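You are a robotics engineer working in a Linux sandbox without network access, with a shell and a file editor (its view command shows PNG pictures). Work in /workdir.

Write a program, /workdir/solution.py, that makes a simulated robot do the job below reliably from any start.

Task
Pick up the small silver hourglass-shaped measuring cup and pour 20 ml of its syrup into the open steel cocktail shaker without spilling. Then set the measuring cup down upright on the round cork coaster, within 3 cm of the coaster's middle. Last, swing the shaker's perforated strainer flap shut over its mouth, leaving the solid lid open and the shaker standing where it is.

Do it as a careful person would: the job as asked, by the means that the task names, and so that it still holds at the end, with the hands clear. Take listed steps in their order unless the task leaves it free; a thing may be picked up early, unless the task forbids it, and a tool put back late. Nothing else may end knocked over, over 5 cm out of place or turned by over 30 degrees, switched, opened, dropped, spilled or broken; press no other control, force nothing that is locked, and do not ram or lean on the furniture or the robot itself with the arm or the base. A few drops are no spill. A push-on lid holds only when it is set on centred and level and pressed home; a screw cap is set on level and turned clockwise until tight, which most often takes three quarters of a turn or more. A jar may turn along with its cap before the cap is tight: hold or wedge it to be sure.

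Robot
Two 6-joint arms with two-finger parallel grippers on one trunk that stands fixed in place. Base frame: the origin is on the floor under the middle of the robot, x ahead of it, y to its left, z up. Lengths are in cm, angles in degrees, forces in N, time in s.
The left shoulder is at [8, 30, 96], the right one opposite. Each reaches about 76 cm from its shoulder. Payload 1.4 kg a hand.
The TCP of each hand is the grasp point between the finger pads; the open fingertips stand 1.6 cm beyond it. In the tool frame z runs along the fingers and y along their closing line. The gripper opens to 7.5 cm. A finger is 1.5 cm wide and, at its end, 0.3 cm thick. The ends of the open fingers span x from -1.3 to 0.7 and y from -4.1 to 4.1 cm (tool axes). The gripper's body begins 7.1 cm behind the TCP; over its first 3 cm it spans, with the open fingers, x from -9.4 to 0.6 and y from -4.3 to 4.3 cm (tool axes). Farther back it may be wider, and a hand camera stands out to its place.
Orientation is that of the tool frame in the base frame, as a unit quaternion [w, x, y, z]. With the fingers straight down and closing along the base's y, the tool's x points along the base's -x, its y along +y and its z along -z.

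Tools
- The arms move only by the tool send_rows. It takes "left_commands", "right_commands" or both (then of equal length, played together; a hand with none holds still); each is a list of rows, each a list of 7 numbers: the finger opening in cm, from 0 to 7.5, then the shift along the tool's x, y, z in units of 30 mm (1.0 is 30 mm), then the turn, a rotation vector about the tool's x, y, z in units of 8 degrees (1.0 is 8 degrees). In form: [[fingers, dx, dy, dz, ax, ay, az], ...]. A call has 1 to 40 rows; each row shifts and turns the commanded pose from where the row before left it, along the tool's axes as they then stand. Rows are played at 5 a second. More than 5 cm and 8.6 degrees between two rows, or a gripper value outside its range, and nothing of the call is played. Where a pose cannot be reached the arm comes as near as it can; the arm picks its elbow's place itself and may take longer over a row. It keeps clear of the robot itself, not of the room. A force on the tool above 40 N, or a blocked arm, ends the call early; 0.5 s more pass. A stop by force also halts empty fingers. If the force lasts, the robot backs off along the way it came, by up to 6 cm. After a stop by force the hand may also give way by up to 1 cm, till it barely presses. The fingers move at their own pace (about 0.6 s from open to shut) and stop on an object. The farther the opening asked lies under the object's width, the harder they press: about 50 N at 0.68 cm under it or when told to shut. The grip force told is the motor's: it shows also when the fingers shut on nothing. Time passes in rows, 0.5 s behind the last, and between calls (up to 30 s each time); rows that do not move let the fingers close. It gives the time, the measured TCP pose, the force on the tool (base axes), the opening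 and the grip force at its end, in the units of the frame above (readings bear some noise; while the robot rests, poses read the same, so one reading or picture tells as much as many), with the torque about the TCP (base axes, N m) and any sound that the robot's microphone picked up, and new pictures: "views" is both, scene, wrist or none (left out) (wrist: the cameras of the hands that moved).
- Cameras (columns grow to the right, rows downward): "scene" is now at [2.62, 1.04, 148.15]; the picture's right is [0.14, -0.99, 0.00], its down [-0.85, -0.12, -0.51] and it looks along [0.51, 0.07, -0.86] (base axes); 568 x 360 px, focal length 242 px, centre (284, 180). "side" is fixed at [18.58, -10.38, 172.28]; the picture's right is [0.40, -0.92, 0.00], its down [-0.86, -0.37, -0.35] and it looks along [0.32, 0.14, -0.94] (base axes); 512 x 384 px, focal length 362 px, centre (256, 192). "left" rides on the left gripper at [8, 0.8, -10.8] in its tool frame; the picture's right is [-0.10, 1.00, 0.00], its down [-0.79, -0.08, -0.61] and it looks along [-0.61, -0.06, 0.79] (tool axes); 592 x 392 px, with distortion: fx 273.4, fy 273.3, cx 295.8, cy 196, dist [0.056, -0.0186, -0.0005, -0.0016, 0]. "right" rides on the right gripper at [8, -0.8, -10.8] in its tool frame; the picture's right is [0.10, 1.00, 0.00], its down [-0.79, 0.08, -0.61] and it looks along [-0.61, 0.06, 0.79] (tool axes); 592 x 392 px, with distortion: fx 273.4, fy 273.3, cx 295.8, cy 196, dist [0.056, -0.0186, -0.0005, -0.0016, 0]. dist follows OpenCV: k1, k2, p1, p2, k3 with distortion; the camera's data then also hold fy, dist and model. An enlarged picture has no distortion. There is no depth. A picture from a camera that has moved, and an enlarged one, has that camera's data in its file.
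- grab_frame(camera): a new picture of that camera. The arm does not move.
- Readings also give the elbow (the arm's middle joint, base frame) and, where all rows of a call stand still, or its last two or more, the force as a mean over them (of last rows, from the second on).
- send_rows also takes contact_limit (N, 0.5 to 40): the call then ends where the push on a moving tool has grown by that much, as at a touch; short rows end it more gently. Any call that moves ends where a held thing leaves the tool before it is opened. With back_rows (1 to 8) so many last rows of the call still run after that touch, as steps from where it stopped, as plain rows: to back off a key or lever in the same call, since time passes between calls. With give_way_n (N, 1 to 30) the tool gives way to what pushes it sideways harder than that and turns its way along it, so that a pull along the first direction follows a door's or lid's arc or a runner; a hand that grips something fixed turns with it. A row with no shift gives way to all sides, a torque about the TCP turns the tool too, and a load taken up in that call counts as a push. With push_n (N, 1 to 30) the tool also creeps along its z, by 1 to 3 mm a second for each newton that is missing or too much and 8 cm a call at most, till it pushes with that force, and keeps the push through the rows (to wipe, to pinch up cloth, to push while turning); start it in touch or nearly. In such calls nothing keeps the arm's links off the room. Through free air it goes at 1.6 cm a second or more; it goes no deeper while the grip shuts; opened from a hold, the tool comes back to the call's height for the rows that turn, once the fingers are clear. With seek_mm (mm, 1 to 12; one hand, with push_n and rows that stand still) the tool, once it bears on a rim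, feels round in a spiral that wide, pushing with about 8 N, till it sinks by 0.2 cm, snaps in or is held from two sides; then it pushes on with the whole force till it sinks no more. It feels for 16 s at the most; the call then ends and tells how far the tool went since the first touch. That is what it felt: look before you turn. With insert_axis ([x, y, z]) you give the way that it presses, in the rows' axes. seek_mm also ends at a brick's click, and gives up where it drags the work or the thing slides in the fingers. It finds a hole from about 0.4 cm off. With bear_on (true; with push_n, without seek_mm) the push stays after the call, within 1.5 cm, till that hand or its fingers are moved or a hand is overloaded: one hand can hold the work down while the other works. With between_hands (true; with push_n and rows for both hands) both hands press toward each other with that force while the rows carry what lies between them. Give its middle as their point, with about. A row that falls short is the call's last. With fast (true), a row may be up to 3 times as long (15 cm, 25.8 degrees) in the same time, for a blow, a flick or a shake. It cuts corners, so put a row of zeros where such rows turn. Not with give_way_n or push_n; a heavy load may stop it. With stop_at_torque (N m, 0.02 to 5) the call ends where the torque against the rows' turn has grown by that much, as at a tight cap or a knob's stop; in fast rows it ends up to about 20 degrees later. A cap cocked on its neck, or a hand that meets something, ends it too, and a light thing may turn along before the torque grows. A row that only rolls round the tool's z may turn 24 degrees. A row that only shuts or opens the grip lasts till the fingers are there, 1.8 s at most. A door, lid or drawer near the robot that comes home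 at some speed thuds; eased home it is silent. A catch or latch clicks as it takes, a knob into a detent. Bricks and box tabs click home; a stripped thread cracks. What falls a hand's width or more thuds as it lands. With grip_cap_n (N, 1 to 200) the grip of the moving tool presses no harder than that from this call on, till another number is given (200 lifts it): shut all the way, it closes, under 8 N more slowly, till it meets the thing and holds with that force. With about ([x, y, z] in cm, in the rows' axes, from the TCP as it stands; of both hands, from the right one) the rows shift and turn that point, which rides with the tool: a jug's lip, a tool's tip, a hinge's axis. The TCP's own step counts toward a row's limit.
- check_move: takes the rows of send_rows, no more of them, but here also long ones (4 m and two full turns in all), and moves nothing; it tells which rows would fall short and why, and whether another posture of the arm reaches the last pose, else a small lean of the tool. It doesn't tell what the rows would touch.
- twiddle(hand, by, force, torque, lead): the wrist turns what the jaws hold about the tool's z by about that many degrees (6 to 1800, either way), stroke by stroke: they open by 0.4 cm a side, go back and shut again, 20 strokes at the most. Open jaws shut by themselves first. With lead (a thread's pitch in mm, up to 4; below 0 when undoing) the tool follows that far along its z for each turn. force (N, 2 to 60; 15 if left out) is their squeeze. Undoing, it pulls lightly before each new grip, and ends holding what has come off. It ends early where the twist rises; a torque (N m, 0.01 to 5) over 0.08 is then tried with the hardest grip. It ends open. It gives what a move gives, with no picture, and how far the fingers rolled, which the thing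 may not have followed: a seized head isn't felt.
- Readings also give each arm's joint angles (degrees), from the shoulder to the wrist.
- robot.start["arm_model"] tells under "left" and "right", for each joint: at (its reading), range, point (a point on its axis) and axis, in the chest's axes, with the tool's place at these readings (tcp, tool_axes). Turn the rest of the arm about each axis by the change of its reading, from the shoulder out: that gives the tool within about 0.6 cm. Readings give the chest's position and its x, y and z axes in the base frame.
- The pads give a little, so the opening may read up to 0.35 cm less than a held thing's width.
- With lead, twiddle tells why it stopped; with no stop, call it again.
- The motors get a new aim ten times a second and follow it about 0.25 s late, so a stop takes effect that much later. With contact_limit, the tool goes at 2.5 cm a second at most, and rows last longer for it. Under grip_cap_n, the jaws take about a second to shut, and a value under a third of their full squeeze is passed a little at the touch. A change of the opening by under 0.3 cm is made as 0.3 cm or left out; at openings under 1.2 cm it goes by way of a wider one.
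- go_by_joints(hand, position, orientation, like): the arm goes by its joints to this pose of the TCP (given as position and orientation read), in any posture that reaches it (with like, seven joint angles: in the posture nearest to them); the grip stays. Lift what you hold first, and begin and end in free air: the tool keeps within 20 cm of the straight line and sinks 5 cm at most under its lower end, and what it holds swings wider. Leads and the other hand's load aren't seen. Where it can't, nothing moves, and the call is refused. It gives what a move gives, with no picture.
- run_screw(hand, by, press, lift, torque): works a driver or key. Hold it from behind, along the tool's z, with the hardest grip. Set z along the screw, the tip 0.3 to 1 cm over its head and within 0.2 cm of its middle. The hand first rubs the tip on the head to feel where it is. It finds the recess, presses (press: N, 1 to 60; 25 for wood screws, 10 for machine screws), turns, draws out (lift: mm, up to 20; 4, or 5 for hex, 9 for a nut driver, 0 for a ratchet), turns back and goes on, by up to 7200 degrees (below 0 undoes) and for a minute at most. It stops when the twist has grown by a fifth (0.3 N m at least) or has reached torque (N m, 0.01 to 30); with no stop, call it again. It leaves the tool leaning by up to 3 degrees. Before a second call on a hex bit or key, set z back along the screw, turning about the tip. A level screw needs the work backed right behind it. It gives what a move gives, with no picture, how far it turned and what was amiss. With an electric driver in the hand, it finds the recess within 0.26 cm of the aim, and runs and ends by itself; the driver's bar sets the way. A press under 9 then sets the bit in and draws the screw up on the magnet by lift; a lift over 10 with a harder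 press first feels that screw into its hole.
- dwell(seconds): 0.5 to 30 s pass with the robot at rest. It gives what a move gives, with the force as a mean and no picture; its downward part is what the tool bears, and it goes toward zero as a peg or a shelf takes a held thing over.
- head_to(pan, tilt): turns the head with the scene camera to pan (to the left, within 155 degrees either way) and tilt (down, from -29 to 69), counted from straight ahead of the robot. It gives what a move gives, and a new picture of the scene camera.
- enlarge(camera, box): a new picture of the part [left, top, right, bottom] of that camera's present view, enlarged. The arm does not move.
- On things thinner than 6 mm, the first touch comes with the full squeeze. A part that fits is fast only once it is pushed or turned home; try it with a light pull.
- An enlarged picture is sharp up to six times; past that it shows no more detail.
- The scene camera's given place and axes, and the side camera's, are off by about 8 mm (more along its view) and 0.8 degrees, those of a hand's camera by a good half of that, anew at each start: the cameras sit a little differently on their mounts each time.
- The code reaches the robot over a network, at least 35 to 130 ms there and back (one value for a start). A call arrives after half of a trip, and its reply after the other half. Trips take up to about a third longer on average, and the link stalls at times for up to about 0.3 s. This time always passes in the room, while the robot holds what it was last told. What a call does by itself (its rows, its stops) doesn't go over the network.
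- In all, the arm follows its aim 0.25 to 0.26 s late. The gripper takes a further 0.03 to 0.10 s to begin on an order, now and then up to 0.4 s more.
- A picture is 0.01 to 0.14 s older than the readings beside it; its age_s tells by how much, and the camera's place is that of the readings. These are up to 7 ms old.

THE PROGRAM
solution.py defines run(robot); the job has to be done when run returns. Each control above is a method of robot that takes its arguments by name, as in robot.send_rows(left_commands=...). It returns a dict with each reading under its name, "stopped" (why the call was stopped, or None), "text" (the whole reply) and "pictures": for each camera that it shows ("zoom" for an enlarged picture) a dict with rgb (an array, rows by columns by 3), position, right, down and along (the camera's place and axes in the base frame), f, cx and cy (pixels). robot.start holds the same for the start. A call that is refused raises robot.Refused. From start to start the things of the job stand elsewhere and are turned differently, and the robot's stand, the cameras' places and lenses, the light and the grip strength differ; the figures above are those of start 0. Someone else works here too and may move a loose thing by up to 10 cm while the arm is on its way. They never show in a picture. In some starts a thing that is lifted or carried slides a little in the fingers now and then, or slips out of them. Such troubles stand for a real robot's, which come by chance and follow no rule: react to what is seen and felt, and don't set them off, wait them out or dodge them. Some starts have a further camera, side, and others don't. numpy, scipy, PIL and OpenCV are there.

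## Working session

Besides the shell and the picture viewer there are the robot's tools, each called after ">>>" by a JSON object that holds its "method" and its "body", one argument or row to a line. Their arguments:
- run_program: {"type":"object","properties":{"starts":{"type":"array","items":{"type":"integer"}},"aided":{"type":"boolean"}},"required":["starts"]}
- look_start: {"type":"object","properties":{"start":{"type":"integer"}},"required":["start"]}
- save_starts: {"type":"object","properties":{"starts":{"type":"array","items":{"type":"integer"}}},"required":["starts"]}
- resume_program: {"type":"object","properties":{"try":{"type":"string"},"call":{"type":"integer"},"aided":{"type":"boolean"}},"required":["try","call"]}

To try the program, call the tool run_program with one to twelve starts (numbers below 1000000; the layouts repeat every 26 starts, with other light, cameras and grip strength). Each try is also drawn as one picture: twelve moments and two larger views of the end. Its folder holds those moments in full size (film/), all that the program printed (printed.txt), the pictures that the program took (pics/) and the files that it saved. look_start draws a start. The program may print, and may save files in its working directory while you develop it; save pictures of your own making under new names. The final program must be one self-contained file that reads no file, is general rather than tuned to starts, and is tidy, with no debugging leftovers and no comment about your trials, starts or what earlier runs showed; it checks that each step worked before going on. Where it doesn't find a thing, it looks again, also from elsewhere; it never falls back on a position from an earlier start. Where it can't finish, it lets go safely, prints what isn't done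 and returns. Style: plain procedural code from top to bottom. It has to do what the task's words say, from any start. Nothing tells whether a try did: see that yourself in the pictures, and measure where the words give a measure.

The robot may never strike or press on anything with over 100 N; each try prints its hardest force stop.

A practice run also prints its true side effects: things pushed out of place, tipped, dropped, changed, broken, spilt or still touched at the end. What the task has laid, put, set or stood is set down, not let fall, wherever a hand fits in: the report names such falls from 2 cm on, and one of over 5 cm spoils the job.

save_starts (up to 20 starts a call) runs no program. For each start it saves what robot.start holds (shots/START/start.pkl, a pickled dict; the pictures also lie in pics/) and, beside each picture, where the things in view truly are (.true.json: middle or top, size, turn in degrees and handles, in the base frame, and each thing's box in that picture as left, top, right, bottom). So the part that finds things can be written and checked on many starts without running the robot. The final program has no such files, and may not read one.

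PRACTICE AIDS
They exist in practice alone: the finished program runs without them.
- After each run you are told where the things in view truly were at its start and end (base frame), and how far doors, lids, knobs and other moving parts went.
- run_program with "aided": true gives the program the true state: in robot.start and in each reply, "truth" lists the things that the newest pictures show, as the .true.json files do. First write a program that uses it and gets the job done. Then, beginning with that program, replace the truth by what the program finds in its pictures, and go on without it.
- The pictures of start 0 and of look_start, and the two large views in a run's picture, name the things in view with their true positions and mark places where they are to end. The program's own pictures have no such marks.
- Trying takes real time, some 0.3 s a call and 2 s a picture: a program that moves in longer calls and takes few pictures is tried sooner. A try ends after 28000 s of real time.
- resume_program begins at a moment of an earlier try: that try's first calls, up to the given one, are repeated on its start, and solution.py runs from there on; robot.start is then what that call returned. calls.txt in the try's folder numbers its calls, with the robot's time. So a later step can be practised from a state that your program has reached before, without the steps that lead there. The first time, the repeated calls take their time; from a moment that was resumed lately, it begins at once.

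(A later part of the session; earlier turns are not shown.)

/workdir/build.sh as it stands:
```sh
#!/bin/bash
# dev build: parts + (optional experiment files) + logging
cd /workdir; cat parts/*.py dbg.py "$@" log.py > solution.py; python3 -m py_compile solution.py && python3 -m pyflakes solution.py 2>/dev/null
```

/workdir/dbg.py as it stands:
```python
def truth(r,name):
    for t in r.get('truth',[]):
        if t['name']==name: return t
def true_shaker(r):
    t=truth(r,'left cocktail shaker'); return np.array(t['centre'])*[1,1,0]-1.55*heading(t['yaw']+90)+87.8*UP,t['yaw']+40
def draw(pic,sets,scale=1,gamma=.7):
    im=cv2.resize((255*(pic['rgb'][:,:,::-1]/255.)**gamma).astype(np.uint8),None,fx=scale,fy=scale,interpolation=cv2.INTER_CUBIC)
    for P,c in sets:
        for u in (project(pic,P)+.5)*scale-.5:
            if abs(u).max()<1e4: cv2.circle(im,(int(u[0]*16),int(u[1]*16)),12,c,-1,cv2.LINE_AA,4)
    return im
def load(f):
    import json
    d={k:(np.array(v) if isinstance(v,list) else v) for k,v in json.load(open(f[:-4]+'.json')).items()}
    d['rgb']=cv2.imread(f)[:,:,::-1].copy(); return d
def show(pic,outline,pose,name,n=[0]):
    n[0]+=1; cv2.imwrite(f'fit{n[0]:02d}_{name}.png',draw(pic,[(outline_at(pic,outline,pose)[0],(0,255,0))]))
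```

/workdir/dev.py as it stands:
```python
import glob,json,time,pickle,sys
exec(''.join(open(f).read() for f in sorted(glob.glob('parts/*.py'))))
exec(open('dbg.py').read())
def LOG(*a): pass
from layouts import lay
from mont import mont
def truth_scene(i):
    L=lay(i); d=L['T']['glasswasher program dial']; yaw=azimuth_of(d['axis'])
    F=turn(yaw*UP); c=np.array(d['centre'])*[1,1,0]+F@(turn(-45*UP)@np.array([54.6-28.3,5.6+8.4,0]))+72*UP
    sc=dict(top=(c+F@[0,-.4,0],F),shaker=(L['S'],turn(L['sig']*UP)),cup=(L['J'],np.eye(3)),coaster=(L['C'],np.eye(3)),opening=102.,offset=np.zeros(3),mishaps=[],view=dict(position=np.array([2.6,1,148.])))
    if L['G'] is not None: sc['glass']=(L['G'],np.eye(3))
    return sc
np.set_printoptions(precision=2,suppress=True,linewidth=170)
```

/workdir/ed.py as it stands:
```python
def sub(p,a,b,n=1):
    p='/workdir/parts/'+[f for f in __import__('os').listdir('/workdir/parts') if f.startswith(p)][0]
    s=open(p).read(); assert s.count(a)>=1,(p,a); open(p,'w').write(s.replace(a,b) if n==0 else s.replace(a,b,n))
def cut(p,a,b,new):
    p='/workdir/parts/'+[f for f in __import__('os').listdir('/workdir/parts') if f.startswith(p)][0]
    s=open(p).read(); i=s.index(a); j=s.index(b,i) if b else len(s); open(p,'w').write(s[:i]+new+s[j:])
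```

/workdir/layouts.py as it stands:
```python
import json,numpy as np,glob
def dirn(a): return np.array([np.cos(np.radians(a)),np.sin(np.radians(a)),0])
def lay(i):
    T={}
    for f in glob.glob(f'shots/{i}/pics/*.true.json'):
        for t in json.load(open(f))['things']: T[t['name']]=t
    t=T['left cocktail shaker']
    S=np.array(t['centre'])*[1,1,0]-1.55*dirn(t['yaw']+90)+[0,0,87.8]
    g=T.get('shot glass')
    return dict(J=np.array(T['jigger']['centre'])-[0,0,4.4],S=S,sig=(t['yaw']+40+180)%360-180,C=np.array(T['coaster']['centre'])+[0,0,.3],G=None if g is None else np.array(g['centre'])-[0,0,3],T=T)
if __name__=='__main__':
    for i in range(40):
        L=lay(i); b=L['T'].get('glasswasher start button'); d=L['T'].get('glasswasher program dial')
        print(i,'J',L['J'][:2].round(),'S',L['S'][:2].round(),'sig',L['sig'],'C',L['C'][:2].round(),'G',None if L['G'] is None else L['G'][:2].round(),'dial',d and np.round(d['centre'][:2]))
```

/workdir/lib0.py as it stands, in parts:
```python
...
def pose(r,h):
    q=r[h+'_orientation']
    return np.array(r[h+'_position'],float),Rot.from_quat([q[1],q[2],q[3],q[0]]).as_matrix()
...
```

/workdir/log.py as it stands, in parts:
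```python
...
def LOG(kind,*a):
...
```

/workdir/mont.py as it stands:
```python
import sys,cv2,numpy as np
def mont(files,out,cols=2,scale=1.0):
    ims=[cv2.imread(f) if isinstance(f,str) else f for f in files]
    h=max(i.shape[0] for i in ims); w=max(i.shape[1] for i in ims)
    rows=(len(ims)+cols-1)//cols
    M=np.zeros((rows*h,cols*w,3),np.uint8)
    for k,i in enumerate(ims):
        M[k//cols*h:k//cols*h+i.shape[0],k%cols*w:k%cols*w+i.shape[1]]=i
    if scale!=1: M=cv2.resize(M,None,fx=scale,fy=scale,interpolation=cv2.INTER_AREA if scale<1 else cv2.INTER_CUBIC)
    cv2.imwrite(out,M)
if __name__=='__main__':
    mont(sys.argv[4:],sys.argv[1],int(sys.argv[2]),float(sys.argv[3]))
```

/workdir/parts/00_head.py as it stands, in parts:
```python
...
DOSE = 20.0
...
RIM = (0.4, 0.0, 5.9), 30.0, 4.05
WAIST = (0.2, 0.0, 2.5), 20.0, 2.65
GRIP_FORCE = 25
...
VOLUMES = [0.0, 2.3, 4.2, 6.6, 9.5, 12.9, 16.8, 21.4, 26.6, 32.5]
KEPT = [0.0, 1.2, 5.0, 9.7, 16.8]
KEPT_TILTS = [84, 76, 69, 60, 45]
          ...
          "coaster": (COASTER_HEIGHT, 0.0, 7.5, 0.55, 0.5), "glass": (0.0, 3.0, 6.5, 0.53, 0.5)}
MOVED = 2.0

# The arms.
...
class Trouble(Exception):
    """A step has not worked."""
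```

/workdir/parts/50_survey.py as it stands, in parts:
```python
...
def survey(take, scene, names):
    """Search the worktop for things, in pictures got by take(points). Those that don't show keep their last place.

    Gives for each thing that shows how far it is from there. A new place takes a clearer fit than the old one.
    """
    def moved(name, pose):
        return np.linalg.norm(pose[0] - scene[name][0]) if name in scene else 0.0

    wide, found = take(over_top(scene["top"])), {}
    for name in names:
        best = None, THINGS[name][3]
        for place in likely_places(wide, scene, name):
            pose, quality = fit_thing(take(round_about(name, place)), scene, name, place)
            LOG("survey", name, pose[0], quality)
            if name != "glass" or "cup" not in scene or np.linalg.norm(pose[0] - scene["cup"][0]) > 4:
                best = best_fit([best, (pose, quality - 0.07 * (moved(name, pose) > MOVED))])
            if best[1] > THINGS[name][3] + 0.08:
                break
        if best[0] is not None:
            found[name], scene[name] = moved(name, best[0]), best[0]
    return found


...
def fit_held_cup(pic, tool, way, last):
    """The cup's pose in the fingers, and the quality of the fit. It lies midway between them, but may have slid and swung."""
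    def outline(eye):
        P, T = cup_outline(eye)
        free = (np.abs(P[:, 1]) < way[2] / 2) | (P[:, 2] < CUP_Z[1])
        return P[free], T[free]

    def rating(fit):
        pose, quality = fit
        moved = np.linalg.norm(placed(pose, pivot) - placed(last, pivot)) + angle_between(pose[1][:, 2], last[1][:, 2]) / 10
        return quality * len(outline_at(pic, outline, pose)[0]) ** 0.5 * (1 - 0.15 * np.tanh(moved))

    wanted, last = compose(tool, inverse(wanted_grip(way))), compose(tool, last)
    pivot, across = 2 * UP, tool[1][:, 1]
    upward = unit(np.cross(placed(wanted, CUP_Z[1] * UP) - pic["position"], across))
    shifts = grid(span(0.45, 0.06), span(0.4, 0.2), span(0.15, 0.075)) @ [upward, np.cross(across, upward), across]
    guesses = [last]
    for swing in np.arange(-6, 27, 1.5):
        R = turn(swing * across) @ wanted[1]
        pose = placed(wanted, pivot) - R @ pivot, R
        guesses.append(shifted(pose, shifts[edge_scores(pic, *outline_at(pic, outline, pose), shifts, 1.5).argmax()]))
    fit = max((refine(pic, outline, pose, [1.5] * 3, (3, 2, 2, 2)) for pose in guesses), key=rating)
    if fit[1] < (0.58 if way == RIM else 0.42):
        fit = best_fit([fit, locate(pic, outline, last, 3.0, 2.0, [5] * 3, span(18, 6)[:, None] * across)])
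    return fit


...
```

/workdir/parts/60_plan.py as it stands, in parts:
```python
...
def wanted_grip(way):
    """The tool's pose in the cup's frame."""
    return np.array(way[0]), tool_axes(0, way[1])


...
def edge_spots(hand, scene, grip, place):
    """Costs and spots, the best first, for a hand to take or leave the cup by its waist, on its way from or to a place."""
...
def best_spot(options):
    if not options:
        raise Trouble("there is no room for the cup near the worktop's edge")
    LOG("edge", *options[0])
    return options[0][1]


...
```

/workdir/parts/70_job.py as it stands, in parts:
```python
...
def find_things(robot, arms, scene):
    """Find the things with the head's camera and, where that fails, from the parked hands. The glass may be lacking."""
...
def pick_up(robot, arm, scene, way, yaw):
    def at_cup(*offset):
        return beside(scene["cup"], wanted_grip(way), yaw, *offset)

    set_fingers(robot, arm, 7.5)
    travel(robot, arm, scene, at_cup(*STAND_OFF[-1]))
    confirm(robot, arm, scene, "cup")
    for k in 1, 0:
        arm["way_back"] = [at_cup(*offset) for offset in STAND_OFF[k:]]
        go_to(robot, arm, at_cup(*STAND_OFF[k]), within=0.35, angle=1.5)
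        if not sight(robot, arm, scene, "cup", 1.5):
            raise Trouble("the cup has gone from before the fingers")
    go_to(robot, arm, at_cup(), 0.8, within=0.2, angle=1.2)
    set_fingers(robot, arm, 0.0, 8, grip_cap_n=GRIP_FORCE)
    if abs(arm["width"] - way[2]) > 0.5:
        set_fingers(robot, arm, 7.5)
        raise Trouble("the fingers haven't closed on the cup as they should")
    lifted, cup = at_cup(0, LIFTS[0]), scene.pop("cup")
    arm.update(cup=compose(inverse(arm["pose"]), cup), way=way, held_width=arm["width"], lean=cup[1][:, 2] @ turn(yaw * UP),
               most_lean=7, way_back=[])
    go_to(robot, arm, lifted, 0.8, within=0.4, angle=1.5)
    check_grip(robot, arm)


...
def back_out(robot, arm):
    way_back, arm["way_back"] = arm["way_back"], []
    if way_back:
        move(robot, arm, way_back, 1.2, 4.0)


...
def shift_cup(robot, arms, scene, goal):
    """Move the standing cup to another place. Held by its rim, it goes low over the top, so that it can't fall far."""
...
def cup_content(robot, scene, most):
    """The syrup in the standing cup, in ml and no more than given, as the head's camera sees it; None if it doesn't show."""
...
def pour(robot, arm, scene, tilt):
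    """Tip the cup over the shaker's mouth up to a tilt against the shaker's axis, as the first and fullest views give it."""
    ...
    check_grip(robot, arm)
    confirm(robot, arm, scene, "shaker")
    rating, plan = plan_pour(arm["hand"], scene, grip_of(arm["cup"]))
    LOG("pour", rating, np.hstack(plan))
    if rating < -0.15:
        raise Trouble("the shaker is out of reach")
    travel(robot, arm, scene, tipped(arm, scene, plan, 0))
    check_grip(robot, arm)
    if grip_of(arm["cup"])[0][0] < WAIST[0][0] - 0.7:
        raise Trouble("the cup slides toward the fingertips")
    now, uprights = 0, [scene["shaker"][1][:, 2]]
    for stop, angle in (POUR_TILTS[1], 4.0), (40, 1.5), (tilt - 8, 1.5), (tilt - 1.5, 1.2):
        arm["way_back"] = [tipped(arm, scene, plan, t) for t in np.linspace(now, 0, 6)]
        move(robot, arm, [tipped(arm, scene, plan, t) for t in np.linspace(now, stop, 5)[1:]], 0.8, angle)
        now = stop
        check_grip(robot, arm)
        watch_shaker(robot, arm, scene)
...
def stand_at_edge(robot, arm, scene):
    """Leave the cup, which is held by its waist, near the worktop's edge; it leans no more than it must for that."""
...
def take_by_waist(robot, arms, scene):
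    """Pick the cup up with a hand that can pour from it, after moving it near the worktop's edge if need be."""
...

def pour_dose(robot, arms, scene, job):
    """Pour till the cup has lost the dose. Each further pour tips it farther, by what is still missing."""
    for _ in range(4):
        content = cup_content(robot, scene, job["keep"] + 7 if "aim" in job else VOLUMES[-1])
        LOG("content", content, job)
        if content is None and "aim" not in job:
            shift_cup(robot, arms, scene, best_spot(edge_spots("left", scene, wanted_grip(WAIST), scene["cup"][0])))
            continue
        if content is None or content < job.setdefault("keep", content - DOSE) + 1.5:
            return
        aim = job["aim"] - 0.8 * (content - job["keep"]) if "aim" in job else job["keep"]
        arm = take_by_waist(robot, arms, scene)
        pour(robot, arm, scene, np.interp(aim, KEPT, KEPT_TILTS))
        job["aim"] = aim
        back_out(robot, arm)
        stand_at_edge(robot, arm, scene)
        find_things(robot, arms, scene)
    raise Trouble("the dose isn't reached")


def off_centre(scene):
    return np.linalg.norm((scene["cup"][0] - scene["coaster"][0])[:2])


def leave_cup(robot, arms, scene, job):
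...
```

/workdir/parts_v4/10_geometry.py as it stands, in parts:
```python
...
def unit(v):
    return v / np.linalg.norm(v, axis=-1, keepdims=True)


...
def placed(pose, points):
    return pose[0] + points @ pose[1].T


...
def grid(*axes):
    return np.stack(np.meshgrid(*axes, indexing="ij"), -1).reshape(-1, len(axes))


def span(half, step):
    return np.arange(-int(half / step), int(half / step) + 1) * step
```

```bash
cd /workdir; cp -r parts parts_v5; cat > e16.py <<'EOF'
from ed import *
sub('00','WAIST = (0.2, 0.0, 2.5), 20.0, 2.65','WAIST = (0.8, 0.0, 2.45), 20.0, 3.2')
sub('70','abs(arm["width"] - way[2]) > 0.5','abs(arm["width"] - way[2]) > 0.65')
sub('70','WAIST[0][0] - 0.7','WAIST[0][0] - 1.1')
sub('50','''shifts = grid(span(0.45, 0.06), span(0.4, 0.2), span(0.15, 0.075))''','''shifts = grid(span(0.66, 0.06) - 0.2, span(0.6, 0.2) + 0.2, span(0.15, 0.075))''')
EOF
python3 e16.py; python3 - <<'EOF'
from dev import *
tool=wanted_grip(WAIST); cam=placed(tool,np.array([8,.8,-10.8])); across=tool[1][:,1]
upward=unit(np.cross(np.array([0,0,3.35])-cam,across)); print(cam,upward,np.cross(across,upward))
EOF
```

```text
[-12.08   0.8   -1.37] [-0.36  0.    0.93] [ 0.93 -0.    0.36]
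```

```bash
cd /workdir; cat > e17.py <<'EOF'
from ed import *
sub('50','span(0.66, 0.06) - 0.2, span(0.6, 0.2) + 0.2','np.arange(-1.1, 0.45, 0.06), np.arange(-0.4, 0.7, 0.2)')
sub('50','''            if name != "glass" or "cup" not in scene or np.linalg.norm(pose[0] - scene["cup"][0]) > 4:
''','''            if LOOK_ALIKE.get(name) not in scene or np.linalg.norm(pose[0] - scene[LOOK_ALIKE[name]][0]) > 4:
''')
sub('00','MOVED = 2.0\n','LOOK_ALIKE = {"cup": "glass", "glass": "cup"}\nMOVED = 2.0\n')
cut('70','def pour_dose','def off_centre','''def pour_dose(robot, arms, scene, job):
    """Pour till the cup has lost the dose. Each further pour tips it farther, by what is still missing."""
    for _ in range(4):
        content = cup_content(robot, scene, job["keep"] + 7 if "aim" in job else VOLUMES[-1])
        LOG("content", content, job)
        if content is None and "aim" not in job:
            shift_cup(robot, arms, scene, best_spot(edge_spots("left", scene, wanted_grip(WAIST), scene["cup"][0])))
            continue
        if "keep" in job and (content is None or content < job["keep"] + 1.5):
            return
        if "keep" not in job and content < DOSE - 2:
            raise Trouble("the cup holds too little syrup")
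        arm = take_by_waist(robot, arms, scene)
        keep = job.setdefault("keep", max(content - DOSE, 0))
        aim = job["aim"] - 0.8 * (content - keep) if "aim" in job else keep
        pour(robot, arm, scene, np.interp(aim, KEPT, KEPT_TILTS))
        job["aim"] = aim
        back_out(robot, arm)
        stand_at_edge(robot, arm, scene)
        find_things(robot, arms, scene)
    raise Trouble("the dose isn't reached")


''')
EOF
python3 e17.py; ./build.sh
```

```text
(no output)
```

>>> {"method": "run_program", "body": {
  "starts": [18,16,4004,4454,5,7,8,12],
  "aided": true
}}

```text
start 18: the program ran to its end; ended at 447 s after 547 calls; force stops 0; side effects: jigger tipped; jigger on the floor; spilled 25 ml or g; jigger was dropped, not set down; something was spilt; picture: runs/033_start18/film.png
truly, at the start (base frame, cm): jigger middle [27.9, 3.5, 76.4], turned 124.0 degrees; left cocktail shaker middle [46.5, -4.7, 79.9], turned -112.0 degrees; coaster middle [57.4, -17.0, 72.3], turned -79.0 degrees; left cocktail shaker strainer middle [46.5, -8.7, 92.5], turned to 102.0 degrees (shut 0.0, open 104.0); shot glass middle [47.5, 19.2, 75.0], turned 45.0 degrees; glasswasher start button middle [47.4, -26.2, 64.1], slid to -0.0 (shut 0.0, open 0.2); left cocktail shaker lid middle [50.1, -1.3, 91.9], turned to 102.1 degrees (shut 0.0, open 104.0); glasswasher program dial middle [28.3, -8.4, 64.7], turned to 0.0 degrees (shut 0.0, open 240.0)
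truly, at the end (base frame, cm): jigger middle [69.3, -133.3, 2.0], turned 12.0 degrees; left cocktail shaker middle [46.5, -4.7, 79.9], turned -112.0 degrees; coaster middle [57.4, -17.0, 72.3], turned -79.0 degrees; left cocktail shaker strainer middle [46.5, -8.7, 92.5], turned to 102.0 degrees (shut 0.0, open 104.0); shot glass middle [47.5, 19.2, 75.0], turned 45.0 degrees; glasswasher start button middle [47.4, -26.2, 64.1], slid to -0.0 (shut 0.0, open 0.2); left cocktail shaker lid middle [50.1, -1.3, 91.9], turned to 102.2 degrees (shut 0.0, open 104.0); glasswasher program dial middle [28.3, -8.4, 64.7], turned to 0.0 degrees (shut 0.0, open 240.0)
truly, parts that move: left cocktail shaker strainer turns from 0 (shut) to 104 (open) degrees: 102 at the start, 102 to 102 on the way, 102 at the end; glasswasher start button slides from 0 (shut) to 2 (open) mm: -0 at the start, -0 to -0 on the way, -0 at the end; left cocktail shaker lid turns from 0 (shut) to 104 (open) degrees: 102.1 at the start, 102.1 to 102.2 on the way, 102.2 at the end; glasswasher program dial turns from 0 (shut) to 240 (open) degrees: 0 at the start, 0 to 0 on the way, 0 at the end; glasswasher power button slides from 0 (shut) to 2 (open) mm: -0 at the start, -0 to -0 on the way, -0 at the end; glasswasher door turns from 0 (shut) to 88 (open) degrees: -0 at the start, -0 to -0 on the way, -0 at the end
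Trouble: the cup slides in the fingers
Trouble: the cup slides in the fingers
Trouble: the cup slides in the fingers
Trouble: the cup slides in the fingers
Trouble: the left arm didn't get through: stopped in row 9 (left hand): the held thing left the tool; the commanded pose is now the measured one
Trouble: can't find the cup
Trouble: can't find the cup
Trouble: can't find the cup
Trouble: can't find the cup
Trouble: can't find the cup
Trouble: can't find the cup
Trouble: can't find the cup
Trouble: can't find the cup
Trouble: can't find the cup
Not done: pouring 20 ml, setting the cup on the coaster, shutting the strainer, seeing that the cup is still on the coaster
real 2231 s

start 16: the program ran to its end; ended at 350 s after 292 calls; force stops 0; side effects: none; picture: runs/033_start16/film.png
truly, at the start (base frame, cm): jigger middle [37.1, 3.9, 76.4], turned 82.0 degrees; left cocktail shaker middle [75.1, 13.4, 79.9], turned -2.0 degrees; coaster middle [64.1, 3.7, 72.3], turned 26.0 degrees; left cocktail shaker strainer middle [78.8, 14.8, 92.5], turned to 102.0 degrees (shut 0.0, open 104.0); shot glass middle [58.8, 30.5, 75.0], turned 45.0 degrees; glasswasher start button middle [50.9, -22.6, 64.1], slid to -0.0 (shut 0.0, open 0.2); left cocktail shaker lid middle [70.7, 15.7, 91.9], turned to 102.1 degrees (shut 0.0, open 104.0); glasswasher program dial middle [31.9, -4.9, 64.7], turned to 0.0 degrees (shut 0.0, open 240.0)
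truly, at the end (base frame, cm): jigger middle [63.4, 3.0, 77.0], turned 89.0 degrees; left cocktail shaker middle [75.2, 13.4, 79.9], turned -4.0 degrees; coaster middle [64.1, 3.7, 72.3], turned 26.0 degrees; left cocktail shaker strainer middle [74.6, 11.5, 87.5], turned to -0.0 degrees (shut 0.0, open 104.0); shot glass middle [58.8, 30.5, 75.0], turned 45.0 degrees; glasswasher start button middle [50.9, -22.6, 64.1], slid to -0.0 (shut 0.0, open 0.2)
truly, parts that move: left cocktail shaker strainer turns from 0 (shut) to 104 (open) degrees: 102 at the start, -0 to 102.1 on the way, -0 at the end; glasswasher start button slides from 0 (shut) to 2 (open) mm: -0 at the start, -0 to -0 on the way, -0 at the end; left cocktail shaker lid turns from 0 (shut) to 104 (open) degrees: 102.1 at the start, 102.1 to 104 on the way, 104 at the end; glasswasher program dial turns from 0 (shut) to 240 (open) degrees: 0 at the start, 0 to 0 on the way, 0 at the end; glasswasher door turns from 0 (shut) to 88 (open) degrees: -0 at the start, -0 to -0 on the way, -0 at the end; machine isolator switch turns from 0 (shut) to 90 (open) degrees: 90 at the start, 90 to 90 on the way, 90 at the end
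Done.
real 1277 s

start 4004: the program ran to its end; ended at 337 s after 290 calls; force stops 0; side effects: none; picture: runs/033_start4004/film.png
truly, at the start (base frame, cm): jigger middle [35.4, 2.0, 76.4], turned 130.0 degrees; left cocktail shaker middle [65.8, 10.9, 79.9], turned 162.0 degrees; coaster middle [60.0, -13.6, 72.3], turned -119.0 degrees; left cocktail shaker strainer middle [61.8, 10.6, 92.5], turned to 102.0 degrees (shut 0.0, open 104.0); shot glass middle [56.5, 21.7, 75.0], turned 45.0 degrees; glasswasher start button middle [47.4, -26.2, 64.1], slid to -0.0 (shut 0.0, open 0.2); glasswasher program dial middle [28.3, -8.4, 64.7], turned to 0.0 degrees (shut 0.0, open 240.0); left cocktail shaker lid middle [69.3, 7.5, 91.9], turned to 102.1 degrees (shut 0.0, open 104.0)
truly, at the end (base frame, cm): jigger middle [61.0, -13.2, 77.0], turned 137.0 degrees; left cocktail shaker middle [65.8, 10.9, 79.9], turned 162.0 degrees; coaster middle [60.0, -13.6, 72.3], turned -119.0 degrees; left cocktail shaker strainer middle [66.7, 12.6, 87.5], turned to -0.0 degrees (shut 0.0, open 104.0); shot glass middle [56.5, 21.7, 75.0], turned 45.0 degrees; glasswasher start button middle [47.4, -26.2, 64.1], slid to -0.0 (shut 0.0, open 0.2); glasswasher program dial middle [28.3, -8.4, 64.7], turned to 0.0 degrees (shut 0.0, open 240.0)
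truly, parts that move: left cocktail shaker strainer turns from 0 (shut) to 104 (open) degrees: 102 at the start, -0 to 102.2 on the way, -0 at the end; glasswasher start button slides from 0 (shut) to 2 (open) mm: -0 at the start, -0 to -0 on the way, -0 at the end; glasswasher program dial turns from 0 (shut) to 240 (open) degrees: 0 at the start, 0 to 0 on the way, 0 at the end; left cocktail shaker lid turns from 0 (shut) to 104 (open) degrees: 102.1 at the start, 102.1 to 103.3 on the way, 103.3 at the end; glasswasher door turns from 0 (shut) to 88 (open) degrees: -0 at the start, -0 to -0 on the way, -0 at the end; machine isolator switch turns from 0 (shut) to 90 (open) degrees: 90 at the start, 90 to 90 on the way, 90 at the end
Done.
real 1180 s

start 4454: the program ran to its end; ended at 369 s after 313 calls; force stops 0; side effects: none; picture: runs/033_start4454/film.png
truly, at the start (base frame, cm): jigger middle [35.1, 5.2, 76.4], turned -62.0 degrees; left cocktail shaker middle [70.6, 6.9, 79.9], turned 1.0 degrees; coaster middle [56.3, -13.7, 72.3], turned 112.0 degrees; left cocktail shaker strainer middle [74.3, 8.5, 92.5], turned to 102.0 degrees (shut 0.0, open 104.0); glasswasher start button middle [50.9, -29.7, 64.1], slid to -0.0 (shut 0.0, open 0.2); shot glass middle [64.6, 29.3, 75.0], turned 45.0 degrees; glasswasher program dial middle [31.9, -12.0, 64.7], turned to 0.0 degrees (shut 0.0, open 240.0); left cocktail shaker lid middle [66.1, 8.9, 91.9], turned to 102.1 degrees (shut 0.0, open 104.0)
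truly, at the end (base frame, cm): jigger middle [57.1, -14.2, 77.0], turned -41.0 degrees; left cocktail shaker middle [70.7, 6.9, 79.9], turned 0.0 degrees; coaster middle [56.3, -13.8, 72.3], turned 112.0 degrees; left cocktail shaker strainer middle [70.3, 4.9, 87.5], turned to 1.1 degrees (shut 0.0, open 104.0); glasswasher start button middle [50.9, -29.7, 64.1], slid to -0.0 (shut 0.0, open 0.2); glasswasher program dial middle [31.9, -12.0, 64.7], turned to 0.0 degrees (shut 0.0, open 240.0); shot glass middle [64.6, 29.3, 75.0], turned 45.0 degrees; glasswasher power button middle [25.4, -4.3, 64.1], slid to -0.0 (shut 0.0, open 0.2); left cocktail shaker lid middle [66.1, 9.1, 91.8], turned to 104.0 degrees (shut 0.0, open 104.0)
truly, parts that move: left cocktail shaker strainer turns from 0 (shut) to 104 (open) degrees: 102 at the start, 1.1 to 102 on the way, 1.1 at the end; glasswasher start button slides from 0 (shut) to 2 (open) mm: -0 at the start, -0 to -0 on the way, -0 at the end; glasswasher program dial turns from 0 (shut) to 240 (open) degrees: 0 at the start, 0 to 0 on the way, 0 at the end; left cocktail shaker lid turns from 0 (shut) to 104 (open) degrees: 102.1 at the start, 102.1 to 104 on the way, 104 at the end; glasswasher door turns from 0 (shut) to 88 (open) degrees: -0 at the start, -0 to -0 on the way, -0 at the end; machine isolator switch turns from 0 (shut) to 90 (open) degrees: 90 at the start, 90 to 90 on the way, 90 at the end; glasswasher power button slides from 0 (shut) to 2 (open) mm: -0 at the start, -0 to -0 on the way, -0 at the end
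Trouble: the right arm didn't get through: stopped in row 3 (right hand): the arm was blocked; the commanded pose is now the measured one
Trouble: the right arm didn't get through: stopped in row 2 (right hand): the arm was blocked; the commanded pose is now the measured one
Done.
real 1193 s

start 5: the program ran to its end; ended at 309 s after 280 calls; force stops 0; side effects: none; picture: runs/033_start5/film.png
truly, at the start (base frame, cm): jigger middle [34.0, 0.9, 76.4], turned 172.0 degrees; left cocktail shaker middle [44.9, 16.2, 79.9], turned -31.0 degrees; coaster middle [54.2, -11.2, 72.3], turned -50.0 degrees; left cocktail shaker strainer middle [48.9, 15.6, 92.5], turned to 102.0 degrees (shut 0.0, open 104.0); left cocktail shaker lid middle [42.2, 20.3, 91.9], turned to 102.1 degrees (shut 0.0, open 104.0); shot glass middle [51.8, 23.5, 75.0], turned 45.0 degrees; glasswasher start button middle [50.9, -22.6, 64.1], slid to -0.0 (shut 0.0, open 0.2); glasswasher program dial middle [31.9, -4.9, 64.7], turned to 0.0 degrees (shut 0.0, open 240.0)
truly, at the end (base frame, cm): jigger middle [54.2, -10.6, 77.0], turned 174.0 degrees; left cocktail shaker middle [45.0, 16.2, 79.9], turned -30.0 degrees; coaster middle [54.2, -11.2, 72.3], turned -50.0 degrees; left cocktail shaker strainer middle [43.6, 14.8, 87.5], turned to -0.0 degrees (shut 0.0, open 104.0); left cocktail shaker lid middle [42.2, 20.4, 91.9], turned to 102.7 degrees (shut 0.0, open 104.0); shot glass middle [51.8, 23.5, 75.0], turned 45.0 degrees; glasswasher start button middle [50.9, -22.6, 64.1], slid to -0.0 (shut 0.0, open 0.2); glasswasher program dial middle [31.9, -4.9, 64.7], turned to 0.0 degrees (shut 0.0, open 240.0)
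truly, parts that move: left cocktail shaker strainer turns from 0 (shut) to 104 (open) degrees: 102 at the start, -0 to 102.1 on the way, -0 at the end; left cocktail shaker lid turns from 0 (shut) to 104 (open) degrees: 102.1 at the start, 102.1 to 102.7 on the way, 102.7 at the end; glasswasher start button slides from 0 (shut) to 2 (open) mm: -0 at the start, -0 to -0 on the way, -0 at the end; glasswasher program dial turns from 0 (shut) to 240 (open) degrees: 0 at the start, 0 to 0 on the way, 0 at the end; glasswasher door turns from 0 (shut) to 88 (open) degrees: -0 at the start, -0 to -0 on the way, -0 at the end; machine isolator switch turns from 0 (shut) to 90 (open) degrees: 90 at the start, 90 to 90 on the way, 90 at the end
Done.
real 1255 s

start 7: the program ran to its end; ended at 444 s after 391 calls; force stops 0; side effects: shot glass tipped; shot glass was pushed out of place; picture: runs/033_start7/film.png
truly, at the start (base frame, cm): jigger middle [30.4, -1.6, 76.4], turned 173.0 degrees; left cocktail shaker middle [47.1, 2.6, 79.9], turned -51.0 degrees; coaster middle [52.8, -15.6, 72.3], turned 24.0 degrees; left cocktail shaker strainer middle [50.6, 0.7, 92.5], turned to 102.0 degrees (shut 0.0, open 104.0); shot glass middle [50.6, 22.3, 75.0], turned 45.0 degrees; left cocktail shaker lid middle [46.0, 7.4, 91.9], turned to 102.1 degrees (shut 0.0, open 104.0); glasswasher start button middle [47.4, -26.2, 64.1], slid to -0.0 (shut 0.0, open 0.2); glasswasher program dial middle [28.3, -8.4, 64.7], turned to 0.0 degrees (shut 0.0, open 240.0)
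truly, at the end (base frame, cm): jigger middle [52.7, -16.6, 77.0], turned -150.0 degrees; left cocktail shaker middle [47.1, 2.6, 79.9], turned -51.0 degrees; coaster middle [52.8, -15.6, 72.3], turned 24.0 degrees; left cocktail shaker strainer middle [45.4, 1.7, 87.5], turned to -0.0 degrees (shut 0.0, open 104.0); left cocktail shaker lid middle [46.0, 7.5, 91.9], turned to 102.8 degrees (shut 0.0, open 104.0); glasswasher start button middle [47.4, -26.2, 64.1], slid to -0.0 (shut 0.0, open 0.2); shot glass middle [54.0, 20.0, 74.1], turned -15.0 degrees; glasswasher program dial middle [28.3, -8.4, 64.7], turned to 0.0 degrees (shut 0.0, open 240.0)
truly, parts that move: left cocktail shaker strainer turns from 0 (shut) to 104 (open) degrees: 102 at the start, -0 to 102.1 on the way, -0 at the end; left cocktail shaker lid turns from 0 (shut) to 104 (open) degrees: 102.1 at the start, 102.1 to 102.8 on the way, 102.8 at the end; glasswasher start button slides from 0 (shut) to 2 (open) mm: -0 at the start, -0 to -0 on the way, -0 at the end; glasswasher program dial turns from 0 (shut) to 240 (open) degrees: 0 at the start, 0 to 0 on the way, 0 at the end; glasswasher door turns from 0 (shut) to 88 (open) degrees: -0 at the start, -0 to -0 on the way, -0 at the end; machine isolator switch turns from 0 (shut) to 90 (open) degrees: 90 at the start, 90 to 90 on the way, 90 at the end
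Trouble: the cup slides in the fingers
Trouble: the left arm didn't get through: stopped in row 24 (left hand): the arm was blocked; the commanded pose is now the measured one
Trouble: the left arm didn't get through: stopped in row 6 (left hand): the arm was blocked (forearm on something outside); the commanded pose is now the measured one
Trouble: the left arm didn't get through: stopped in row 7 (left hand): the arm was blocked (forearm on something outside); the commanded pose is now the measured one
Trouble: the left arm didn't get through: stopped in row 7 (left hand): the arm was blocked; the commanded pose is now the measured one
Trouble: the left arm didn't get through: stopped in row 8 (left hand): the arm was blocked; the commanded pose is now the measured one
Done.
real 1685 s

start 8: the program ran to its end; ended at 237 s after 438 calls; force stops 0; side effects: jigger tipped; spilled 4 ml or g; something was spilt; picture: runs/033_start8/film.png
truly, at the start (base frame, cm): jigger middle [35.1, 5.2, 76.4], turned -62.0 degrees; left cocktail shaker middle [70.6, 6.9, 79.9], turned 1.0 degrees; coaster middle [56.3, -13.7, 72.3], turned 112.0 degrees; left cocktail shaker strainer middle [74.3, 8.5, 92.5], turned to 102.0 degrees (shut 0.0, open 104.0); glasswasher start button middle [50.9, -29.7, 64.1], slid to -0.0 (shut 0.0, open 0.2); shot glass middle [64.6, 29.3, 75.0], turned 45.0 degrees; glasswasher program dial middle [31.9, -12.0, 64.7], turned to 0.0 degrees (shut 0.0, open 240.0); left cocktail shaker lid middle [66.1, 8.9, 91.9], turned to 102.1 degrees (shut 0.0, open 104.0)
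truly, at the end (base frame, cm): jigger middle [48.3, -20.1, 74.0], turned -67.0 degrees; left cocktail shaker middle [70.6, 6.9, 79.9], turned 1.0 degrees; coaster middle [56.3, -13.7, 72.3], turned 112.0 degrees; left cocktail shaker strainer middle [74.3, 8.5, 92.5], turned to 102.2 degrees (shut 0.0, open 104.0); glasswasher program dial middle [31.9, -12.0, 64.7], turned to 0.0 degrees (shut 0.0, open 240.0); glasswasher start button middle [50.9, -29.7, 64.1], slid to -0.0 (shut 0.0, open 0.2); shot glass middle [64.6, 29.3, 75.0], turned 45.0 degrees; glasswasher power button middle [25.4, -4.3, 64.1], slid to -0.0 (shut 0.0, open 0.2); left cocktail shaker lid middle [66.0, 9.0, 91.8], turned to 103.2 degrees (shut 0.0, open 104.0)
truly, parts that move: left cocktail shaker strainer turns from 0 (shut) to 104 (open) degrees: 102 at the start, 102 to 102.2 on the way, 102.2 at the end; glasswasher start button slides from 0 (shut) to 2 (open) mm: -0 at the start, -0 to -0 on the way, -0 at the end; glasswasher program dial turns from 0 (shut) to 240 (open) degrees: 0 at the start, 0 to 0 on the way, 0 at the end; left cocktail shaker lid turns from 0 (shut) to 104 (open) degrees: 102.1 at the start, 102.1 to 103.2 on the way, 103.2 at the end; glasswasher door turns from 0 (shut) to 88 (open) degrees: -0 at the start, -0 to -0 on the way, -0 at the end; machine isolator switch turns from 0 (shut) to 90 (open) degrees: 90 at the start, 90 to 90 on the way, 90 at the end; glasswasher power button slides from 0 (shut) to 2 (open) mm: -0 at the start, -0 to -0 on the way, -0 at the end
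Trouble: the left arm didn't get through: stopped in row 9 (left hand): the held thing left the tool; the commanded pose is now the measured one
Trouble: the hand found nothing to bear on
Trouble: can't find the cup
Trouble: can't find the cup
Trouble: can't find the cup
Trouble: can't find the cup
Trouble: can't find the cup
Trouble: can't find the cup
Trouble: can't find the cup
Trouble: can't find the cup
Trouble: can't find the cup
Trouble: can't find the cup
Trouble: can't find the cup
Trouble: can't find the cup
Not done: setting the cup on the coaster, shutting the strainer, seeing that the cup is still on the coaster
real 1251 s

start 12: the program ran to its end; ended at 325 s after 279 calls; force stops 0; side effects: none; picture: runs/033_start12/film.png
truly, at the start (base frame, cm): jigger middle [40.5, 4.6, 76.4], turned 168.0 degrees; left cocktail shaker middle [56.2, 10.9, 79.9], turned -111.0 degrees; coaster middle [52.0, -15.8, 72.3], turned 77.0 degrees; left cocktail shaker strainer middle [56.2, 6.9, 92.5], turned to 102.0 degrees (shut 0.0, open 104.0); shot glass middle [51.0, 27.2, 75.0], turned 45.0 degrees; left cocktail shaker lid middle [59.7, 14.3, 91.9], turned to 102.1 degrees (shut 0.0, open 104.0); glasswasher start button middle [47.4, -26.2, 64.1], slid to -0.0 (shut 0.0, open 0.2); glasswasher program dial middle [28.3, -8.4, 64.7], turned to 0.0 degrees (shut 0.0, open 240.0)
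truly, at the end (base frame, cm): jigger middle [52.6, -15.4, 77.0], turned 173.0 degrees; left cocktail shaker middle [56.2, 10.9, 79.9], turned -111.0 degrees; coaster middle [52.1, -15.8, 72.3], turned 77.0 degrees; left cocktail shaker strainer middle [54.5, 12.0, 87.5], turned to -0.0 degrees (shut 0.0, open 104.0); shot glass middle [51.0, 27.2, 75.0], turned 45.0 degrees; left cocktail shaker lid middle [59.8, 14.3, 91.9], turned to 102.8 degrees (shut 0.0, open 104.0); glasswasher start button middle [47.4, -26.2, 64.1], slid to -0.0 (shut 0.0, open 0.2); glasswasher program dial middle [28.3, -8.4, 64.7], turned to 0.0 degrees (shut 0.0, open 240.0)
truly, parts that move: left cocktail shaker strainer turns from 0 (shut) to 104 (open) degrees: 102 at the start, -0 to 102.1 on the way, -0 at the end; left cocktail shaker lid turns from 0 (shut) to 104 (open) degrees: 102.1 at the start, 102.1 to 102.8 on the way, 102.8 at the end; glasswasher start button slides from 0 (shut) to 2 (open) mm: -0 at the start, -0 to -0 on the way, -0 at the end; glasswasher program dial turns from 0 (shut) to 240 (open) degrees: 0 at the start, 0 to 0 on the way, 0 at the end; glasswasher door turns from 0 (shut) to 88 (open) degrees: -0 at the start, -0 to -0 on the way, -0 at the end; machine isolator switch turns from 0 (shut) to 90 (open) degrees: 90 at the start, 90 to 90 on the way, 90 at the end
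Done.
real 1133 s
```

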